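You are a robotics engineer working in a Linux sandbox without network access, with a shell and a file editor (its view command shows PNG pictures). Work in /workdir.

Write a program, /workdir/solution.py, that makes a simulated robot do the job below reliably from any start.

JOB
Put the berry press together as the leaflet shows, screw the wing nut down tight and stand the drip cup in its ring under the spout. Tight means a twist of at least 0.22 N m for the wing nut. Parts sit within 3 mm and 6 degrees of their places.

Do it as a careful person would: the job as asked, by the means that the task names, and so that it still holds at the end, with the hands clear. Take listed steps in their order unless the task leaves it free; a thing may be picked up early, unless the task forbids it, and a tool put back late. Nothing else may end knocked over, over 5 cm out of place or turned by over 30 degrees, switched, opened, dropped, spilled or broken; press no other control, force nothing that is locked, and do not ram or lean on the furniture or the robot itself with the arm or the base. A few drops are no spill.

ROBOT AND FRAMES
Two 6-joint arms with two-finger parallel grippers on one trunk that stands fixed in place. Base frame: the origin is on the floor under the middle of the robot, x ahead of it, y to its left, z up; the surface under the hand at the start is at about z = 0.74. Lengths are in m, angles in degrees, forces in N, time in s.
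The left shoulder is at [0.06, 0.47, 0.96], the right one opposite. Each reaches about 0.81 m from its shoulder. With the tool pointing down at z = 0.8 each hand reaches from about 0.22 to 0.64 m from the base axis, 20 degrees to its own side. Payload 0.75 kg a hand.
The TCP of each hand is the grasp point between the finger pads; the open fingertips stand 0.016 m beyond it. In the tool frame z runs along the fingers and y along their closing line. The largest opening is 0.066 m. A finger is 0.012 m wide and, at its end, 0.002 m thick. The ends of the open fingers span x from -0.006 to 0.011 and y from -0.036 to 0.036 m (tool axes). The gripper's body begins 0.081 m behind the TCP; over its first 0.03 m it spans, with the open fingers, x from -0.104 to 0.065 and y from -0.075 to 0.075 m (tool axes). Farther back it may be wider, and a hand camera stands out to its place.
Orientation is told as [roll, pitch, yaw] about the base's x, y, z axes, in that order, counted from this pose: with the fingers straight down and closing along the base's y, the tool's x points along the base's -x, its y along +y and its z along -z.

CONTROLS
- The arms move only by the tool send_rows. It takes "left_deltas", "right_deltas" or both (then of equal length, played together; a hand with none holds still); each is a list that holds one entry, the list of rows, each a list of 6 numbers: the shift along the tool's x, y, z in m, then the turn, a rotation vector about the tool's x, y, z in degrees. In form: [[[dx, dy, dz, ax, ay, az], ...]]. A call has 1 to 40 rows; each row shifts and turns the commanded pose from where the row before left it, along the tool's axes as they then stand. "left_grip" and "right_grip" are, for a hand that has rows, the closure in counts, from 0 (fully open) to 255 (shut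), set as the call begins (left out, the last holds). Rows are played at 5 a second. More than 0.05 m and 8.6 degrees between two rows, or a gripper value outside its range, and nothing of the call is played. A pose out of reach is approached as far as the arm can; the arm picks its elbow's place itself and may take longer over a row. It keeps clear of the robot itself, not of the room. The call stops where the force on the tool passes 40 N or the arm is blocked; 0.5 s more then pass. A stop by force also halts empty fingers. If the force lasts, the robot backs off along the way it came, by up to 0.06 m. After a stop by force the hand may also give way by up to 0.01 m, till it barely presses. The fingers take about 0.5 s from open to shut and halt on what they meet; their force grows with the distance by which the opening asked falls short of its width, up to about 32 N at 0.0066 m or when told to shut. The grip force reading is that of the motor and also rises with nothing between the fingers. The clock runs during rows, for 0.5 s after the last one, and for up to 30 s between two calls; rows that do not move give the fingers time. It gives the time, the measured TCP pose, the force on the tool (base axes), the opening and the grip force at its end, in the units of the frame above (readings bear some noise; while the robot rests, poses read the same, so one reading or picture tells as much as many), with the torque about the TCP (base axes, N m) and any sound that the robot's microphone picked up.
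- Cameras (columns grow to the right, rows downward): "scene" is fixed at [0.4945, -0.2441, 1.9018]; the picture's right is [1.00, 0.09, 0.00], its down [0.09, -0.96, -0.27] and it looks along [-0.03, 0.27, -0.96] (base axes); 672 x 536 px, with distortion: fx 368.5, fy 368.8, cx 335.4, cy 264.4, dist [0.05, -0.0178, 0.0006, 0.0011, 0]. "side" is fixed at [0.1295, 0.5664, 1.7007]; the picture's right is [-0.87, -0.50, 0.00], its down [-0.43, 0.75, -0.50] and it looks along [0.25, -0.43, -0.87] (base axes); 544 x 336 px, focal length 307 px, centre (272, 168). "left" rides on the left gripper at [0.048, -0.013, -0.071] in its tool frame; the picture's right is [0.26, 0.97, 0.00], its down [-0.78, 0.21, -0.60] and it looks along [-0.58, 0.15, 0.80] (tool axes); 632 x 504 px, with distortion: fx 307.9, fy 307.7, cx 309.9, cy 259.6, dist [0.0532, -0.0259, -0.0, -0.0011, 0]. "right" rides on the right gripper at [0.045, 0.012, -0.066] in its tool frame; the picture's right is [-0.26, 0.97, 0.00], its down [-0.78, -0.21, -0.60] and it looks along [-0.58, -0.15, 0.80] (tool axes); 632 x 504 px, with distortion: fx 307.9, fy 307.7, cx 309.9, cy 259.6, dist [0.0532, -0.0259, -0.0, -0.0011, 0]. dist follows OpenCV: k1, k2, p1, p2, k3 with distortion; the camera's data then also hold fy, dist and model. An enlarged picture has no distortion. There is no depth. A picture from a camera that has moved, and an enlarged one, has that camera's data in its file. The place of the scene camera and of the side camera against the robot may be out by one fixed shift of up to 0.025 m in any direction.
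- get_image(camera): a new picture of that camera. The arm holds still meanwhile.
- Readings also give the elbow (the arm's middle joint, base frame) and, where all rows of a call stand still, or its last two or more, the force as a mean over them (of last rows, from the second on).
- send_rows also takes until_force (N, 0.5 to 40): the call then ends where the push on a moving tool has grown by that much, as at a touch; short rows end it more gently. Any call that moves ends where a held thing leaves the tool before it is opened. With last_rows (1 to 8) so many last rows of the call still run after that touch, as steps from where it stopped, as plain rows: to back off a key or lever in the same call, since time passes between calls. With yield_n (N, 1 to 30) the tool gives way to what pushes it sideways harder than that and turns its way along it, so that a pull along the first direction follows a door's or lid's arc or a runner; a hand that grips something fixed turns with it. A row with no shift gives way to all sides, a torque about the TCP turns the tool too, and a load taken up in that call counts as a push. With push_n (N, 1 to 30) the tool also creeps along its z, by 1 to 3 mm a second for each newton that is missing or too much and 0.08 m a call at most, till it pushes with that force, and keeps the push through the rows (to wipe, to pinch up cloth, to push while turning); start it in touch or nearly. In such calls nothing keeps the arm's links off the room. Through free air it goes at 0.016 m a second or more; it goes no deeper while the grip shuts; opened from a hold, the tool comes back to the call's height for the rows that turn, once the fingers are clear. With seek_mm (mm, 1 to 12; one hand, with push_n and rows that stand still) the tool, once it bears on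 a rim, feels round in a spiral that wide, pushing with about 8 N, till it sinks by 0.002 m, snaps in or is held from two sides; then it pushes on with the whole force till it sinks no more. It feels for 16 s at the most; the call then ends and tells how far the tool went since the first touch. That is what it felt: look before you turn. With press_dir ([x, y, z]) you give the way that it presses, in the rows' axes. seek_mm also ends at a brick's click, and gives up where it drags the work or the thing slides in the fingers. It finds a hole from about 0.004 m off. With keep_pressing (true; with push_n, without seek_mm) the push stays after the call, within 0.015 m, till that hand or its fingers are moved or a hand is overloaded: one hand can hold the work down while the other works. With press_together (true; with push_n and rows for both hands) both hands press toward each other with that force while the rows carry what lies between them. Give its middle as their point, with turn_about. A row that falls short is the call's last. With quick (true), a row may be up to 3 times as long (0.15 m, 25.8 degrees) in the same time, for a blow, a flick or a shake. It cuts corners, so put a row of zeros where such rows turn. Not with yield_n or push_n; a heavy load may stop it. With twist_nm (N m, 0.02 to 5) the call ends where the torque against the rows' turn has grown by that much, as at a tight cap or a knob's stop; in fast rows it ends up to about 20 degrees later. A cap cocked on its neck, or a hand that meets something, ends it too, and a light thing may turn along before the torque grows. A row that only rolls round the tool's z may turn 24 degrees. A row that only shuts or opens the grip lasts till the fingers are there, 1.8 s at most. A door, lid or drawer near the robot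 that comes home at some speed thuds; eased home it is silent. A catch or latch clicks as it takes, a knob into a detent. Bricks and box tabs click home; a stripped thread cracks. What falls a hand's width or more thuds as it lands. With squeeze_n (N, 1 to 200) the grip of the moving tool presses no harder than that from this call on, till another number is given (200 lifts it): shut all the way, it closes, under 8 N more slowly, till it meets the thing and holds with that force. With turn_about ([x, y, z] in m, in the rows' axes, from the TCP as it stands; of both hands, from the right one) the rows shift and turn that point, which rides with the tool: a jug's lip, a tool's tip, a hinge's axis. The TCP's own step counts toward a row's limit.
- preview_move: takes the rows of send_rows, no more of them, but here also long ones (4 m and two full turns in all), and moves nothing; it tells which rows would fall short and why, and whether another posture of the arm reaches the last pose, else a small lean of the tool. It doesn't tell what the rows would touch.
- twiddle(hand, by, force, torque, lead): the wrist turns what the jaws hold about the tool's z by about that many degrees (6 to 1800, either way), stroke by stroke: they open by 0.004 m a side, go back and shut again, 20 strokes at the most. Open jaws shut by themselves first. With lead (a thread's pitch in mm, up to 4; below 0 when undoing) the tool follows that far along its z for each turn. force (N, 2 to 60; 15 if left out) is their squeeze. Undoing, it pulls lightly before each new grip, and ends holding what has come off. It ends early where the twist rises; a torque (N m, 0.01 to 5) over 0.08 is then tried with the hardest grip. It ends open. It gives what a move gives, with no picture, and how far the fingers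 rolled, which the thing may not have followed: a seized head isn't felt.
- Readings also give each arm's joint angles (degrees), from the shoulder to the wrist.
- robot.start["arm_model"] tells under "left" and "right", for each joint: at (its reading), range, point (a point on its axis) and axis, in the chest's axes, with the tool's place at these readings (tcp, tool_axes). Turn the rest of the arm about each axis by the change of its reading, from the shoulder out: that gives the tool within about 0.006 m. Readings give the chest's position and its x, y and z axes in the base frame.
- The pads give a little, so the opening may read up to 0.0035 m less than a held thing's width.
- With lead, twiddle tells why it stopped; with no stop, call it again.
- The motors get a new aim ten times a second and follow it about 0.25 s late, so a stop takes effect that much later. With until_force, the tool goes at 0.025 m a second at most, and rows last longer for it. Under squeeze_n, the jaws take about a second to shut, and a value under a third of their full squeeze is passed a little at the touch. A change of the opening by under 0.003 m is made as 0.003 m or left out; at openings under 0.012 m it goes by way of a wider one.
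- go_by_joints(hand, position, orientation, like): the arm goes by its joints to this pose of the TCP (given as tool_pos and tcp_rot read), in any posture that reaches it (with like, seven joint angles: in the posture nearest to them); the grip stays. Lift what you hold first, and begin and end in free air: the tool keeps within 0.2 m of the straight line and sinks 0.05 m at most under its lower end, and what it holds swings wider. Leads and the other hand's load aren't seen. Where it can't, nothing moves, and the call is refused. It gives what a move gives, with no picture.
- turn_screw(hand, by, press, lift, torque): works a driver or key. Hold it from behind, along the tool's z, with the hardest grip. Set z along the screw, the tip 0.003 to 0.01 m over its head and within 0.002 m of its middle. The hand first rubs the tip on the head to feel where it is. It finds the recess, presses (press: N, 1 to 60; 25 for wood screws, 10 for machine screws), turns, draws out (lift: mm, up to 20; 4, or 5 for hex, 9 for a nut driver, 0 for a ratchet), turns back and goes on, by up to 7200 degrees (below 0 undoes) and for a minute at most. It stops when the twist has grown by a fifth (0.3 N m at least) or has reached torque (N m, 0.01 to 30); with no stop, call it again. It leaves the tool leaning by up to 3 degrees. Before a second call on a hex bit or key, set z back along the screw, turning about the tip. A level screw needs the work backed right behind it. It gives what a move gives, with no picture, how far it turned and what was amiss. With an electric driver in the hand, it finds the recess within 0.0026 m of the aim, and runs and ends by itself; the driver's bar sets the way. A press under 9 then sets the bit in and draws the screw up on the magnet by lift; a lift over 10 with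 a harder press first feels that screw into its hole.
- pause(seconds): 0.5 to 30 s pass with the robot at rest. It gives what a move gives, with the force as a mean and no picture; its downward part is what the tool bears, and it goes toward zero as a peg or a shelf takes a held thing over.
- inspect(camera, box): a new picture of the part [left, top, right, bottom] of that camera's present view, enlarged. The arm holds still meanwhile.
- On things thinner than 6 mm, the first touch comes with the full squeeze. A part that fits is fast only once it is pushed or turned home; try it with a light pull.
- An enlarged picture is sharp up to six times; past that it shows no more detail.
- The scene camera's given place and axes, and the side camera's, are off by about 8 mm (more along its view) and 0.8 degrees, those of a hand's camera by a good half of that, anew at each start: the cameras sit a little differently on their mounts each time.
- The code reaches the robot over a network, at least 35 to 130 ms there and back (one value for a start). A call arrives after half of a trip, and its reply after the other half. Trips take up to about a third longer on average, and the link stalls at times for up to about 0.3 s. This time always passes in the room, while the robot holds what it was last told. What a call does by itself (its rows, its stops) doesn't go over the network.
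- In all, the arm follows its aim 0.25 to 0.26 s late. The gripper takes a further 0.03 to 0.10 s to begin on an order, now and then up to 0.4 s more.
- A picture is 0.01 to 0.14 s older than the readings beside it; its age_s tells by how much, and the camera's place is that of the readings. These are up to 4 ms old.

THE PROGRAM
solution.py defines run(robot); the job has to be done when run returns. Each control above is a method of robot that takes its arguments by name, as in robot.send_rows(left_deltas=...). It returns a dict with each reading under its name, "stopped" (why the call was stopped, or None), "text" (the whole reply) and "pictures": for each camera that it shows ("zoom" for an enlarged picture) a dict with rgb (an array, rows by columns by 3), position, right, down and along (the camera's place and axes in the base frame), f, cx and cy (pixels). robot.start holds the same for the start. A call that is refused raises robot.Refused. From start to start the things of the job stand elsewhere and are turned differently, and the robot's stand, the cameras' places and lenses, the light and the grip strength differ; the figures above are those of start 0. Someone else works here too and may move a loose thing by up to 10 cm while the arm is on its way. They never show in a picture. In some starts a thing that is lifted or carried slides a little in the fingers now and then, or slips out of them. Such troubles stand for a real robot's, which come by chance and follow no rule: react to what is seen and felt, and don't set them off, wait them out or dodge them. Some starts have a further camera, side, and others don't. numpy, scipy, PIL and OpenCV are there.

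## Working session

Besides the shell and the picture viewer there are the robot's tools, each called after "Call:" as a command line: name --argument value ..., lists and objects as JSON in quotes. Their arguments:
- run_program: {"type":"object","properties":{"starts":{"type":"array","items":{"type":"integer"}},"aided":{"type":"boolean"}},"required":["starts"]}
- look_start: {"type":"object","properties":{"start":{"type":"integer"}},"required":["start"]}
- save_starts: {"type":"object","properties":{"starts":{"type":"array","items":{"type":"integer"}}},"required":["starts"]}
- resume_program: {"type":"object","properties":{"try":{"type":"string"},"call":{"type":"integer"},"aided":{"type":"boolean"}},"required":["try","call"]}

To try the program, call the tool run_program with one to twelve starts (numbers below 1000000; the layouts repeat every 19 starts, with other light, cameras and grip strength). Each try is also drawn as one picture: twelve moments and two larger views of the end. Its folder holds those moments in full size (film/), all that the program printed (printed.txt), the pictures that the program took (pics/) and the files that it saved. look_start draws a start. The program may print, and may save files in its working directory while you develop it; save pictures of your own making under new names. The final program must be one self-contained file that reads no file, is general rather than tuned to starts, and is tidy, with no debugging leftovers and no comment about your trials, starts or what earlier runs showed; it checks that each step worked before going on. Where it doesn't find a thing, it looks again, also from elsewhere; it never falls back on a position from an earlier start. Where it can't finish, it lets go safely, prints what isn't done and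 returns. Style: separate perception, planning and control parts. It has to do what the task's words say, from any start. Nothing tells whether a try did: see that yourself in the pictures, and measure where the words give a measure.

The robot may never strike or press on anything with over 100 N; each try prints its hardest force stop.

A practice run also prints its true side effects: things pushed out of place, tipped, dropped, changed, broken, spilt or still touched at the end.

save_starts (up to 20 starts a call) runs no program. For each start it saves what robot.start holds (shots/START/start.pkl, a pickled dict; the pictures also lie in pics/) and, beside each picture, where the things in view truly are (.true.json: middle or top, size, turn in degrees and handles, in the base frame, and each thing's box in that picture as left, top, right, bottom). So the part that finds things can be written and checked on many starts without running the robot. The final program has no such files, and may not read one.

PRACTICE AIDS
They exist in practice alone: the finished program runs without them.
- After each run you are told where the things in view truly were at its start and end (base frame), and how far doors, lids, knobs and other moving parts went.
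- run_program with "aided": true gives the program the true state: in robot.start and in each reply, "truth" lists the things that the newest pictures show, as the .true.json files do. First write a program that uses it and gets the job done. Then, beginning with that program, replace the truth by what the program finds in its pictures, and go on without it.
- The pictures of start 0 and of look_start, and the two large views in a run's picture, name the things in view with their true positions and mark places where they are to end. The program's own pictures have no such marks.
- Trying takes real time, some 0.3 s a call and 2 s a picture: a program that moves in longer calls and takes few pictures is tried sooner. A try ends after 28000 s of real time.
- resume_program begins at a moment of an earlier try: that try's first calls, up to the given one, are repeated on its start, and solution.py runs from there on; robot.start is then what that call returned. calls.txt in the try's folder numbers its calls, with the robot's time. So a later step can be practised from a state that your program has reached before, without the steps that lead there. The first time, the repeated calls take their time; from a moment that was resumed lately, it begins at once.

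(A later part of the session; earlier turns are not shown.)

Call:
run_program --starts '[54,55,59,60,61]'

```text
start 54: the program ran to its end; ended at 1347 s after 746 calls; force stops 0; side effects: none; picture: runs/049_start54/film.png
truly, at the start (base frame, m): sieve disc middle [0.327, -0.034, 0.759], turned 164.0 degrees; basket stave middle [0.5, 0.693, 0.779], turned -98.0 degrees; basket stave middle [0.275, 0.287, 0.779], turned -43.0 degrees; basket stave middle [0.293, 0.585, 0.787], turned -18.0 degrees; basket stave middle [0.495, 0.405, 0.787], turned 67.0 degrees; basket stave middle [0.357, 0.621, 0.787], turned -142.0 degrees; basket stave middle [0.43, 0.411, 0.787], turned -124.0 degrees; basket stave middle [0.559, 0.418, 0.787], turned 131.0 degrees; basket stave middle [0.647, 0.345, 0.779], turned -137.0 degrees; steel hoop middle [0.535, 0.54, 0.764], turned 164.0 degrees; press plate middle [0.343, -0.199, 0.778], turned -180.0 degrees; spacer block middle [0.633, 0.054, 0.745], turned -43.0 degrees; spacer block middle [0.528, -0.337, 0.745], turned -163.0 degrees; thrust washer middle [0.458, -0.21, 0.76], turned -90.0 degrees; drip cup middle [0.453, -0.007, 0.765], turned 18.0 degrees; wing nut middle [0.629, 0.237, 0.752], turned 166.0 degrees
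truly, at the end (base frame, m): sieve disc middle [0.438, 0.221, 0.825], turned 14.0 degrees; basket stave middle [0.438, 0.165, 0.853], turned 90.0 degrees; basket stave middle [0.399, 0.181, 0.853], turned -135.0 degrees; basket stave middle [0.477, 0.181, 0.853], turned -45.0 degrees; basket stave middle [0.399, 0.259, 0.853], turned 135.0 degrees; basket stave middle [0.438, 0.275, 0.853], turned 90.0 degrees; basket stave middle [0.383, 0.22, 0.853], turned 180.0 degrees; basket stave middle [0.493, 0.22, 0.853], turned 180.0 degrees; basket stave middle [0.477, 0.259, 0.853], turned -135.0 degrees; steel hoop middle [0.438, 0.219, 0.881], turned 91.0 degrees; press plate middle [0.437, 0.22, 0.866], turned 114.0 degrees; spacer block middle [0.373, 0.071, 0.763], turned 16.0 degrees; spacer block middle [0.439, 0.22, 0.901], turned -89.0 degrees; thrust washer middle [0.458, -0.21, 0.76], turned -90.0 degrees; drip cup middle [0.453, -0.007, 0.765], turned 18.0 degrees; wing nut middle [0.629, 0.237, 0.752], turned 166.0 degrees
hoop: the hoop is not where it was
upper spacer block: no spacer block is to be found
upper spacer block: no spacer block is to be found
upper spacer block: no spacer block can be brought to its place
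Giving up: upper spacer block did not work out
Not done: upper spacer block, thrust washer, wing nut, drip cup, tightening the wing nut

start 55: the program ran to its end; ended at 1605 s after 840 calls; force stops 0; side effects: none; picture: runs/049_start55/film.png
truly, at the start (base frame, m): sieve disc middle [0.358, -0.366, 0.759], turned -1.0 degrees; basket stave middle [0.319, 0.398, 0.747], turned -153.0 degrees; basket stave middle [0.36, 0.161, 0.787], turned 0.0 degrees; basket stave middle [0.366, 0.428, 0.779], turned 104.0 degrees; basket stave middle [0.596, 0.174, 0.787], turned 35.0 degrees; basket stave middle [0.582, 0.054, 0.779], turned 46.0 degrees; basket stave middle [0.285, -0.097, 0.779], turned 49.0 degrees; basket stave middle [0.291, 0.195, 0.787], turned -5.0 degrees; basket stave middle [0.631, 0.014, 0.779], turned -102.0 degrees; steel hoop middle [0.526, 0.322, 0.76], turned 81.0 degrees; press plate middle [0.383, -0.48, 0.778], turned -77.0 degrees; spacer block middle [0.62, -0.13, 0.745], turned -48.0 degrees; spacer block middle [0.517, -0.416, 0.753], turned 19.0 degrees; thrust washer middle [0.476, -0.534, 0.76], turned -88.0 degrees; drip cup middle [0.635, -0.243, 0.757], turned 28.0 degrees; wing nut middle [0.604, -0.459, 0.76], turned 76.0 degrees
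truly, at the end (base frame, m): sieve disc middle [0.438, -0.081, 0.825], turned -107.0 degrees; basket stave middle [0.438, -0.135, 0.853], turned 90.0 degrees; basket stave middle [0.438, -0.025, 0.853], turned -90.0 degrees; basket stave middle [0.477, -0.041, 0.853], turned -135.0 degrees; basket stave middle [0.399, -0.119, 0.853], turned 45.0 degrees; basket stave middle [0.383, -0.08, 0.853], turned 0.0 degrees; basket stave middle [0.477, -0.119, 0.853], turned 135.0 degrees; basket stave middle [0.493, -0.08, 0.853], turned 0.0 degrees; basket stave middle [0.399, -0.041, 0.853], turned 135.0 degrees; steel hoop middle [0.438, -0.08, 0.881], turned -90.0 degrees; press plate middle [0.438, -0.08, 0.866], turned 166.0 degrees; spacer block middle [0.439, -0.08, 0.912], turned -48.0 degrees; spacer block middle [0.438, -0.08, 0.901], turned -104.0 degrees; thrust washer middle [0.438, -0.08, 0.922], turned 165.0 degrees; drip cup middle [0.436, -0.213, 0.775], turned 133.0 degrees; wing nut middle [0.438, -0.08, 0.938], turned 32.0 degrees
The press is together, the nut is tight, the cup is in its ring.

start 59: the program ran to its end; ended at 1367 s after 710 calls; force stops 0; side effects: none; picture: runs/049_start59/film.png
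truly, at the start (base frame, m): sieve disc middle [0.33, -0.148, 0.759], turned -92.0 degrees; basket stave middle [0.462, 0.609, 0.779], turned -143.0 degrees; basket stave middle [0.344, 0.504, 0.787], turned 2.0 degrees; basket stave middle [0.354, 0.425, 0.787], turned -7.0 degrees; basket stave middle [0.394, 0.239, 0.77], turned -8.0 degrees; basket stave middle [0.364, 0.563, 0.779], turned -119.0 degrees; basket stave middle [0.634, 0.23, 0.779], turned -85.0 degrees; basket stave middle [0.297, 0.235, 0.779], turned -88.0 degrees; basket stave middle [0.649, 0.046, 0.779], turned -96.0 degrees; steel hoop middle [0.488, 0.405, 0.765], turned 84.0 degrees; press plate middle [0.325, -0.271, 0.778], turned -92.0 degrees; spacer block middle [0.497, -0.235, 0.753], turned -103.0 degrees; spacer block middle [0.403, -0.392, 0.745], turned -46.0 degrees; thrust washer middle [0.434, -0.3, 0.76], turned -92.0 degrees; drip cup middle [0.603, -0.26, 0.762], turned -85.0 degrees; wing nut middle [0.604, -0.123, 0.758], turned -31.0 degrees
truly, at the end (base frame, m): sieve disc middle [0.437, 0.12, 0.825], turned -137.0 degrees; basket stave middle [0.399, 0.159, 0.853], turned -45.0 degrees; basket stave middle [0.438, 0.175, 0.853], turned 90.0 degrees; basket stave middle [0.399, 0.081, 0.853], turned 45.0 degrees; basket stave middle [0.477, 0.159, 0.853], turned 45.0 degrees; basket stave middle [0.493, 0.12, 0.853], turned 0.0 degrees; basket stave middle [0.438, 0.065, 0.853], turned -90.0 degrees; basket stave middle [0.477, 0.081, 0.853], turned 135.0 degrees; basket stave middle [0.383, 0.12, 0.853], turned 180.0 degrees; steel hoop middle [0.437, 0.12, 0.881], turned 90.0 degrees; press plate middle [0.438, 0.12, 0.866], turned 103.0 degrees; spacer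 block middle [0.438, 0.119, 0.912], turned -3.0 degrees; spacer block middle [0.438, 0.12, 0.901], turned -178.0 degrees; thrust washer middle [0.438, 0.12, 0.922], turned 180.0 degrees; drip cup middle [0.44, -0.013, 0.775], turned -55.0 degrees; wing nut middle [0.438, 0.12, 0.938], turned 4.0 degrees
The press is together, the nut is tight, the cup is in its ring.

start 60: the program ran to its end; ended at 1558 s after 805 calls; force stops 0; side effects: none; picture: runs/049_start60/film.png
truly, at the start (base frame, m): sieve disc middle [0.298, -0.174, 0.759], turned 177.0 degrees; basket stave middle [0.414, 0.174, 0.767], turned 90.0 degrees; basket stave middle [0.286, 0.567, 0.779], turned -4.0 degrees; basket stave middle [0.38, 0.335, 0.787], turned -84.0 degrees; basket stave middle [0.474, 0.309, 0.787], turned -2.0 degrees; basket stave middle [0.412, 0.271, 0.787], turned 77.0 degrees; basket stave middle [0.537, 0.186, 0.779], turned -82.0 degrees; basket stave middle [0.328, 0.535, 0.779], turned -95.0 degrees; basket stave middle [0.422, 0.2, 0.767], turned -90.0 degrees; steel hoop middle [0.471, 0.477, 0.758], turned -161.0 degrees; press plate middle [0.323, -0.424, 0.775], turned -5.0 degrees; spacer block middle [0.689, -0.279, 0.745], turned 84.0 degrees; spacer block middle [0.518, -0.299, 0.753], turned 156.0 degrees; thrust washer middle [0.408, -0.36, 0.76], turned -90.0 degrees; drip cup middle [0.498, -0.48, 0.757], turned -118.0 degrees; wing nut middle [0.511, -0.153, 0.76], turned -4.0 degrees
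truly, at the end (base frame, m): sieve disc middle [0.387, 0.07, 0.825], turned -17.0 degrees; basket stave middle [0.349, 0.031, 0.853], turned -135.0 degrees; basket stave middle [0.443, 0.07, 0.853], turned 0.0 degrees; basket stave middle [0.388, 0.015, 0.853], turned 90.0 degrees; basket stave middle [0.349, 0.109, 0.853], turned 135.0 degrees; basket stave middle [0.427, 0.109, 0.853], turned -135.0 degrees; basket stave middle [0.333, 0.07, 0.853], turned 180.0 degrees; basket stave middle [0.427, 0.031, 0.853], turned -45.0 degrees; basket stave middle [0.388, 0.125, 0.853], turned -90.0 degrees; steel hoop middle [0.389, 0.069, 0.881], turned -90.0 degrees; press plate middle [0.389, 0.07, 0.866], turned -137.0 degrees; spacer block middle [0.388, 0.07, 0.901], turned 96.0 degrees; spacer block middle [0.388, 0.07, 0.912], turned 63.0 degrees; thrust washer middle [0.388, 0.07, 0.922], turned 121.0 degrees; drip cup middle [0.388, -0.062, 0.775], turned 167.0 degrees; wing nut middle [0.388, 0.07, 0.938], turned 21.0 degrees
press plate: the press plate is not where it was
The press is together, the nut is tight, the cup is in its ring.

start 61: the program ran to its end; ended at 1539 s after 754 calls; force stops 0; side effects: none; picture: runs/049_start61/film.png
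truly, at the start (base frame, m): sieve disc middle [0.356, -0.172, 0.759], turned -127.0 degrees; basket stave middle [0.29, 0.382, 0.787], turned 175.0 degrees; basket stave middle [0.325, 0.592, 0.779], turned -31.0 degrees; basket stave middle [0.674, 0.348, 0.779], turned -180.0 degrees; basket stave middle [0.362, 0.37, 0.787], turned -58.0 degrees; basket stave middle [0.357, 0.537, 0.787], turned -11.0 degrees; basket stave middle [0.433, 0.257, 0.779], turned -123.0 degrees; basket stave middle [0.511, 0.607, 0.747], turned 107.0 degrees; basket stave middle [0.603, 0.113, 0.779], turned -123.0 degrees; steel hoop middle [0.528, 0.412, 0.765], turned -90.0 degrees; press plate middle [0.322, -0.363, 0.778], turned 79.0 degrees; spacer block middle [0.612, 0.03, 0.745], turned -157.0 degrees; spacer block middle [0.616, -0.238, 0.752], turned 30.0 degrees; thrust washer middle [0.448, -0.353, 0.76], turned -94.0 degrees; drip cup middle [0.599, -0.065, 0.757], turned -110.0 degrees; wing nut middle [0.61, -0.356, 0.757], turned 52.0 degrees
truly, at the end (base frame, m): sieve disc middle [0.437, 0.121, 0.825], turned 167.0 degrees; basket stave middle [0.399, 0.081, 0.853], turned 45.0 degrees; basket stave middle [0.477, 0.081, 0.853], turned 135.0 degrees; basket stave middle [0.438, 0.175, 0.853], turned -90.0 degrees; basket stave middle [0.477, 0.159, 0.853], turned 45.0 degrees; basket stave middle [0.383, 0.12, 0.853], turned -180.0 degrees; basket stave middle [0.493, 0.12, 0.853], turned 180.0 degrees; basket stave middle [0.438, 0.065, 0.853], turned -90.0 degrees; basket stave middle [0.399, 0.159, 0.853], turned 135.0 degrees; steel hoop middle [0.438, 0.121, 0.881], turned 90.0 degrees; press plate middle [0.438, 0.119, 0.866], turned -65.0 degrees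; spacer block middle [0.438, 0.119, 0.912], turned -131.0 degrees; spacer block middle [0.438, 0.12, 0.901], turned 90.0 degrees; thrust washer middle [0.437, 0.12, 0.922], turned -180.0 degrees; drip cup middle [0.438, -0.011, 0.775], turned -65.0 degrees; wing nut middle [0.438, 0.12, 0.938], turned 34.0 degrees
The press is together, the nut is tight, the cup is in its ring.
```

```bash
cd /workdir; head -30 runs/049_start54/log.txt | cut -c1-220 | tail -14; sed -n '/##### lower spacer/,$p' runs/049_start54/log.txt | grep -v "lower \[" | cut -c1-220; ls runs/049_start54/s*.jpg | tail -3; cat src/37_detect.py
```

```text
[90 c47] see spacer block 0.83 0.95 [1.5, -1.0, -1.5]mm [-0.4, 0.1, -0.0]deg
[92 c47] chain at[63,5]:l 1.9 w50z10 t-45 o66 > spot[37,7]:l 1.3 w50z10 t-45 o65 > spot[37,7]:l 0.8 w50z9 t10 o59 > lower:l 0.2 w50z9 t10 o65
[95 c50] see spacer block 0.77 0.9 [-1.6, 0.8, 1.1]mm [-0.0, 0.2, 0.0]deg
[96 c53] at part [-0.2, -0.0, 0.1]
[98 c55] closed [49.0, 50.0]
[105 c60] held 0.6 0.79 [-0.0, 0.1, -0.9]mm [0.3, -0.3, -0.2]deg [0.12, 0.15, 0.08]
[105 c60] slip [-0.2, -1.9, -0.5]mm [-0.0, -0.0, 0.0]deg
[108 c63] held 0.65 0.64 [-0.0, -0.0, 0.2]mm [-0.1, 0.1, 0.1]deg [0.12, 0.19, 0.09]
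[109 c64]    lower [10.1, 1.5] 1.0
[110 c65]    lower [6.3, 1.5] -0.1
[110 c66]    lower [2.5, 0.9] 1.4
[111 c67]    lower [-1.3, -0.0] 0.7
[112 c68]    lower [-5.1, 2.8] 4.4
[113 c69]    lower [-8.9, 6.7] 8.3
[556 c496] ##### lower spacer block
[559 c496] ===== at[53,-34]:r 0.2 w50z9 t-5 o66 > spot[29,4]:r 0.3 w50z9 t-5 o65 > spot[29,4]:l 0.2 w50z9 t0 o65 > lower:l 0.2 w50z9 t0 o65
[565 c502] see spacer block 0.73 1.0 [0.0, 3.0, 0.4]mm [-0.1, 0.7, 0.1]deg
[567 c502] chain at[53,-33]:r 0.3 w50z9 t-5 o66 > spot[32,-3]:r 0.3 w50z9 t-5 o65 > spot[32,-3]:l 0.3 w50z9 t-5 o65 > lower:l 0.2 w50z9 t-5 o65
[569 c505] see spacer block 0.7 0.99 [0.4, -0.2, 1.1]mm [-0.1, 0.1, -0.0]deg
[571 c508] at part [-0.8, -2.4, 0.4]
[572 c510] closed [47.5, 50.0]
[581 c516] held 0.72 0.77 [-0.2, -0.2, 2.4]mm [0.4, -4.1, -0.0]deg [0.07, 0.1, 0.15]
[581 c516] slip [0.1, -2.1, 0.7]mm [3.9, -0.4, 0.2]deg
[585 c519] held 0.72 0.77 [0.1, 0.0, -0.0]mm [-0.2, 0.1, 0.0]deg [0.06, 0.1, 0.16]
[589 c524] down [-0.1, -0.6, 1.0]mm [-0.4, -0.1, 0.3]deg
[592 c527] ===== at[32,-3]:l 0.2 w50z9 t4 o66 > lower:l 0.2 w50z9 t5 o65
[599 c533] see spacer block 0.84 0.71 [-2.5, 1.3, -3.2]mm [-0.2, -0.5, -0.2]deg
[599 c533] chain at[32,-3]:l 0.3 w50z9 t5 o66 > lower:l 0.2 w50z9 t5 o65
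[601 c536] see spacer block 0.74 0.99 [-0.0, -0.1, 0.1]mm [-0.1, 0.3, 0.1]deg
[603 c539] at part [-0.3, 1.1, 1.1]
[604 c541] closed [49.0, 50.0]
[614 c547] held 0.76 0.77 [0.2, 0.2, 0.2]mm [-0.7, 0.4, -0.1]deg [0.06, 0.04, 0.11]
[614 c547] press 0.74 0.24 [-0.5, -0.4, 0.3]mm [0.1, 0.0, 0.3]deg [0.19, 0.12, 0.24]
[614 c547] slip [-0.1, 0.6, -0.8]mm [-0.3, 0.5, 0.1]deg
[617 c550] held 0.72 0.74 [0.0, 0.0, -0.0]mm [-0.2, 0.0, -0.0]deg [0.06, 0.05, 0.12]
[617 c550] press 0.73 0.23 [-0.4, -0.3, 0.3]mm [0.1, 0.1, 0.3]deg [0.19, 0.11, 0.22]
[619 c553] try 0 [-1.4, -0.1, 53.0]mm [-0.1, 0.4, 0.4]deg
[623 c556] in 0 [0.3, -0.2, 39.5]mm [-0.0, -0.1, 0.4]deg
[631 c562] down [0.9, -0.6, 0.0]mm [-0.2, 0.1, 0.3]deg
[635 c566] press 0.72 0.21 [-0.6, 0.1, 0.2]mm [0.2, 0.2, 0.3]deg [0.16, 0.11, 0.2]
[635 c566] seated 0.81 0.86 0.68 [0.6, -0.2, 0.8]mm [-0.4, 0.2, -0.0]deg
[635 c566] ##### upper spacer block
[646 c585] follow 0.81 [0.3, -0.3, -0.0]mm [0.0, -0.0, -0.1]deg
[654 c585] survey [] 15
[684 c619] TROUBLE upper spacer block no spacer block is to be found
[695 c638] follow 0.83 [0.3, -0.3, -0.0]mm [0.0, 0.0, -0.1]deg
[700 c638] survey [] 15
[709 c655] follow 0.82 [0.3, -0.3, -0.0]mm [0.0, -0.0, -0.1]deg
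[716 c655] survey [] 15
[742 c678]   miss right [-9.9, 15.0, 8.0] [-2.6, 0.7, 0.1, 2.2, 0.9, -0.7] [2.7, -0.5, -0.2, -2.5, -0.4, 1.6] [69.0, -15.0, 138.0, -61.0, 38.0, -55.0]
[759 c695] TROUBLE upper spacer block no spacer block is to be found
[770 c714] follow 0.81 [0.3, -0.3, 0.0]mm [0.0, 0.0, -0.1]deg
[774 c714] survey [] 15
[783 c731] follow 0.81 [0.3, -0.3, 0.0]mm [0.0, 0.0, -0.1]deg
[789 c731] survey [] 15
[803 c744] TROUBLE upper spacer block no spacer block can be brought to its place
[806 c746] cpu 147.923184724 MB 342.6328125
runs/049_start54/s101.jpg
runs/049_start54/s102.jpg
runs/049_start54/s103.jpg
ON_TABLE = spread((5 * MM, 5 * MM, 1 * MM), (0.1 * DEG, 0.1 * DEG, 2 * DEG))


def press_guesses(view):
    """Rough poses of the press, from the largest red patches in a view."""
    mask = cv2.morphologyEx(np.uint8(view.colour_map("red") > 0.5), cv2.MORPH_OPEN, np.ones((5, 5)))
    _, _, stats, middles = cv2.connectedComponentsWithStats(mask)
    for k in np.argsort(-stats[1:, 4])[:2] + 1:
        place = view.at_height(middles[k], TABLE_Z + DISH_FLOOR)[0] - DISH_FLOOR * Z
        poses = [upright(place, yaw * DEG) for yaw in range(0, 360, 6)]
        for _, T in slide_search(view, PRESS, poses, 25 * MM, resolution=400)[:1]:
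            yield T


def find_press(view, others=()):
    """A first calibration from the press in the overhead view, or None. Other views may show where to look."""
    for source in (view, *others):
        for T in press_guesses(source):
            calibration = Calibration(view.T, T)
            fit = refine(view, PRESS, T, calibration.doubt(None, T), reach=10 if source is view else 30)
            if fit.quality > (0.55 if source is view else 0.45):
                calibration.learn(None, fit, T)
                return calibration
    return None


def find_fixtures(view, world):
    """Finds the two trays beside the press and the leaflet behind it. The trays level the scene camera."""
    calibration, found = world.calibration, []
    for shape, places in ((RACK, [(-0.3, 0)]), (TRAY, [(0.33, 0)]), (LEAFLET, [(-0.22, 0.27), (0, 0.27), (0.22, 0.27)])):
        view.T, hits = calibration.scene, []
        for x, y in places:
            poses = [world.press @ upright([x, y, 0], yaw * DEG) for yaw in range(-21, 22, 3)]
            hits += slide_search(view, shape, poses, 130 * MM, resolution=300)[:1]
        for _, T in sorted(hits, key=lambda pair: -pair[0])[:1]:
            fit = refine(view, shape, T, calibration.doubt(None, T, ON_TABLE), reach=14)
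            if fit.quality > 0.45:
                found.append((shape, inverse(view.T) @ fit.T))
                if shape is not LEAFLET:
                    calibration.learn(None, fit, T, ON_TABLE)
    view.T = calibration.scene
    for shape, seen in found:
        T = view.T @ seen
        world.fixtures.append(Item(shape, upright([*T[:2, 3], TABLE_Z], heading(T))))


def bare_table(view, world):
    """Points of the smooth grey surface that reaches in between the things, kept well inside its edges."""
    log = np.log(cv2.resize(view.rgb, None, fx=0.25, fy=0.25, interpolation=cv2.INTER_AREA) + 0.03)
    rough = cv2.morphologyEx(log, cv2.MORPH_GRADIENT, np.ones((3, 3))).max(2)
    plain = (np.abs(np.diff(log, axis=2)).max(2) < 0.08) & (np.abs(log[..., 1]) < 0.5) & (rough < 0.06)
    _, labels = cv2.connectedComponents(cv2.erode(np.uint8(plain), np.ones((2, 2))), connectivity=4)
    cells = np.argwhere(cv2.erode(np.uint8(plain), np.ones((7, 7))))[::5]
    points, labels = view.at_height(4.0 * cells[:, ::-1], TABLE_Z), labels[tuple(cells.T)]
    return points[np.isin(labels, labels[world.on_table(points, -20 * MM)]), :2]


def fit_resting(view, world, kind, T, others, worth):
    """Refines a rough pose of a part on the table, and rates how well it explains the picture."""
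    lying = T[2, 2] < 0.9
    for again in range(2):
        start = world.rest(kind, T, view.eye)
        slope = 7 * DEG if lying else 1 * DEG + 0.3 * angle_between(start[:3, 2], Z)
        cov = spread_about(start, start[:3, 3] if lying else apply(start, kind.shape.middle),
                           spread((3 * MM, 3 * MM, 1.5 * MM), (slope, slope, 6 * DEG)))
        fit = refine(view, kind.shape, start, cov, others)
        T = fit.T
        if fit.merit < 0.35:
            break
        if kind is HOOP and not again:
            turns = [T @ upright((0, 0, 0), yaw * DEG) for yaw in range(0, 180, 3)]
            T = slide_search(view, LUGS, turns, 0, resolution=1000)[0][1]
    contour = Contour(view, kind.shape, fit.T, others, 100)
    if len(contour) < 12:
        return Fit(T, cov)
    fit.merit *= min(1.0, 0.15 + view.sample(worth, (contour.pixels - 3 * contour.normals)[None]).mean())
    if kind is STAVE:
        beyond = (contour.pixels + 4 * contour.normals)[None]
        outside = view.sample(np.uint8(view.outline(kind.shape, fit.T)), beyond) == 0
        spill = view.sample(view.colour_map(kind.colour), beyond) * (view.sample(worth, beyond) > 0.9)
        fit.merit *= 1 - 0.6 * spill[outside].sum() / (outside.sum() + 1)
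        if 0.12 < fit.T[2, 2] < 0.9 and not world.props_up(kind, fit.T):
            fit.merit *= 0.8
    inside = np.min([item.distance(apply(fit.T, kind.points)) for item in world.items()], axis=0)
    inside = (inside < -1.5 * MM) & (apply(fit.T, kind.points)[:, 2] > TABLE_Z + 10 * MM)
    fit.merit *= 1 - min(0.5, 2 * inside.mean())
    fit.merit *= 0.8 ** sum(item.kind is kind and np.linalg.norm(item.middle - apply(fit.T, kind.shape.middle)) < 25 * MM
                            for item in world.letdowns)
    return fit


def detect(view, world, kind, lying=False, least=0.5):
    """Adds to the world the parts of a kind that it lacks and that the view shows."""
    worth = np.ones((view.height, view.width), np.float32)
    for item in world.items():
        if item.kind or item.shape in (PRESS_BULK, LEAFLET):
            worth[view.outline(item.shape, item.T)] = 0.0 if item.kind is kind else 0.45
    cell = float(np.clip(4 * MM * (view.eye[2] - TABLE_Z) / kind.height, 25 * MM, 110 * MM))
    cells = [np.array([x, y, TABLE_Z]) for x in np.arange(0.16 + cell, 0.8 + cell, 1.8 * cell)
             for y in np.arange(-0.8 + cell, 0.8 + cell, 1.8 * cell)]
    hunches = {}
    while sum(part.kind is kind for part in world.parts) < kind.count:
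        others, fresh = world.sights(), cv2.integral(view.colour_map(kind.colour) * (worth > 0.9))
        for k, place in enumerate(cells):
            if k not in hunches:
                hunches[k] = [fit_resting(view, world, kind, T, others, worth)
                              for T in rough_poses(view, kind, place, cell, lying, worth, fresh)]
        best = best_of(itertools.chain(*hunches.values()))
        if best is None or best.merit < least:
            return
        part = Item(kind.shape, best.T, kind)
        part.merit = best.merit  #D
        world.parts.append(part)
        worth[view.outline(part.shape, part.T)] = 0
        hunches = {k: fits for k, fits in hunches.items()
                   if all(np.linalg.norm(apply(fit.T, kind.shape.middle) - part.middle) > 55 * MM for fit in fits)}


def rough_poses(view, kind, place, cell, lying, worth, fresh):
    """Likely poses of a kind near a place. fresh sums up the unexplained pixels of its colour."""
    middle = place + Z * kind.height / 2
    pixel, scale = view.project(middle), view.scale(middle)
    (u0, v0), (u1, v1) = (np.clip(pixel + side * cell * scale, 0, (view.width, view.height)).astype(int)
                          for side in (-1, 1))
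    if view.depth(middle) < 0.05 or fresh[v1, u1] - fresh[v0, u1] - fresh[v1, u0] + fresh[v0, u0] < 1e-4 * scale ** 2:
        return []
    found = []
    for postures in kind.postures if lying else kind.postures[:1]:
        poses = [frame(place - R @ kind.shape.middle * [1, 1, 0] + Z * (4 * MM - (kind.shape.corners @ R[2]).min()), R)
                 for R in postures]
        found += slide_search(view, kind.shape, poses, cell, worth=worth)[:3 if kind is STAVE else 1]
    bar = max([0.25] + [0.75 * score for score, _ in found])
    return [T for score, T in found if score > bar]


def detect_all(view, world):
    """Looks for all missing parts that are plain to see."""
    for kind in (PLATE, SIEVE, CUP, SPACER, WASHER, NUT, HOOP, STAVE):
        detect(view, world, kind, least=0.66 if kind is STAVE else 0.5)
    detect(view, world, STAVE, lying=True, least=0.6)
```

```bash
cd /workdir; ls runs/049_start54 | head -80; wc -l src/*
```

```text
calls.txt
ck0042_ready.pkl
ck0063_None.pkl
ck0090_sieve_disc.pkl
ck0134_stave_6.pkl
ck0166_stave_3.pkl
ck0198_stave_2.pkl
ck0230_stave_1.pkl
ck0262_stave_7.pkl
ck0295_stave_4.pkl
ck0327_stave_5.pkl
ck0358_stave_8.pkl
ck0439_hoop.pkl
ck0474_press_plate.pkl
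ck0519_None.pkl
ck0550_lower_spacer_block.pkl
film
film.png
k0047_part.pkl
k0050_part.pkl
k0060_look.pkl
k0063_look.pkl
k0074_part.pkl
k0077_part.pkl
k0087_look.pkl
k0090_look.pkl
k0118_part.pkl
k0121_part.pkl
k0131_look.pkl
k0134_look.pkl
k0150_part.pkl
k0153_part.pkl
k0163_look.pkl
k0166_look.pkl
k0182_part.pkl
k0185_part.pkl
k0195_look.pkl
k0198_look.pkl
k0214_part.pkl
k0217_part.pkl
k0227_look.pkl
k0230_look.pkl
k0246_part.pkl
k0249_part.pkl
k0259_look.pkl
k0262_look.pkl
k0279_part.pkl
k0282_part.pkl
k0292_look.pkl
k0295_look.pkl
k0311_part.pkl
k0314_part.pkl
k0324_look.pkl
k0327_look.pkl
k0342_part.pkl
k0345_part.pkl
k0355_look.pkl
k0358_look.pkl
k0374_part.pkl
k0413_part.pkl
k0416_part.pkl
k0430_look.pkl
k0436_look.pkl
k0439_look.pkl
k0457_part.pkl
k0460_part.pkl
k0471_look.pkl
k0474_look.pkl
k0502_part.pkl
k0505_part.pkl
k0516_look.pkl
k0519_look.pkl
k0533_part.pkl
k0536_part.pkl
k0547_look.pkl
k0550_look.pkl
log.txt
pics
printed.txt
s001.jpg
    35 src/00_head.py
   263 src/10_geometry.py
    78 src/15_kinematics.py
   144 src/20_models.py
   374 src/30_vision.py
    28 src/32_mosaic.py
    46 src/35_calibration.py
   120 src/36_world.py
   140 src/37_detect.py
   222 src/38_eyes.py
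    66 src/40_goals.py
   535 src/42_planner.py
   217 src/50_arm.py
   532 src/60_job.py
  2800 total
```

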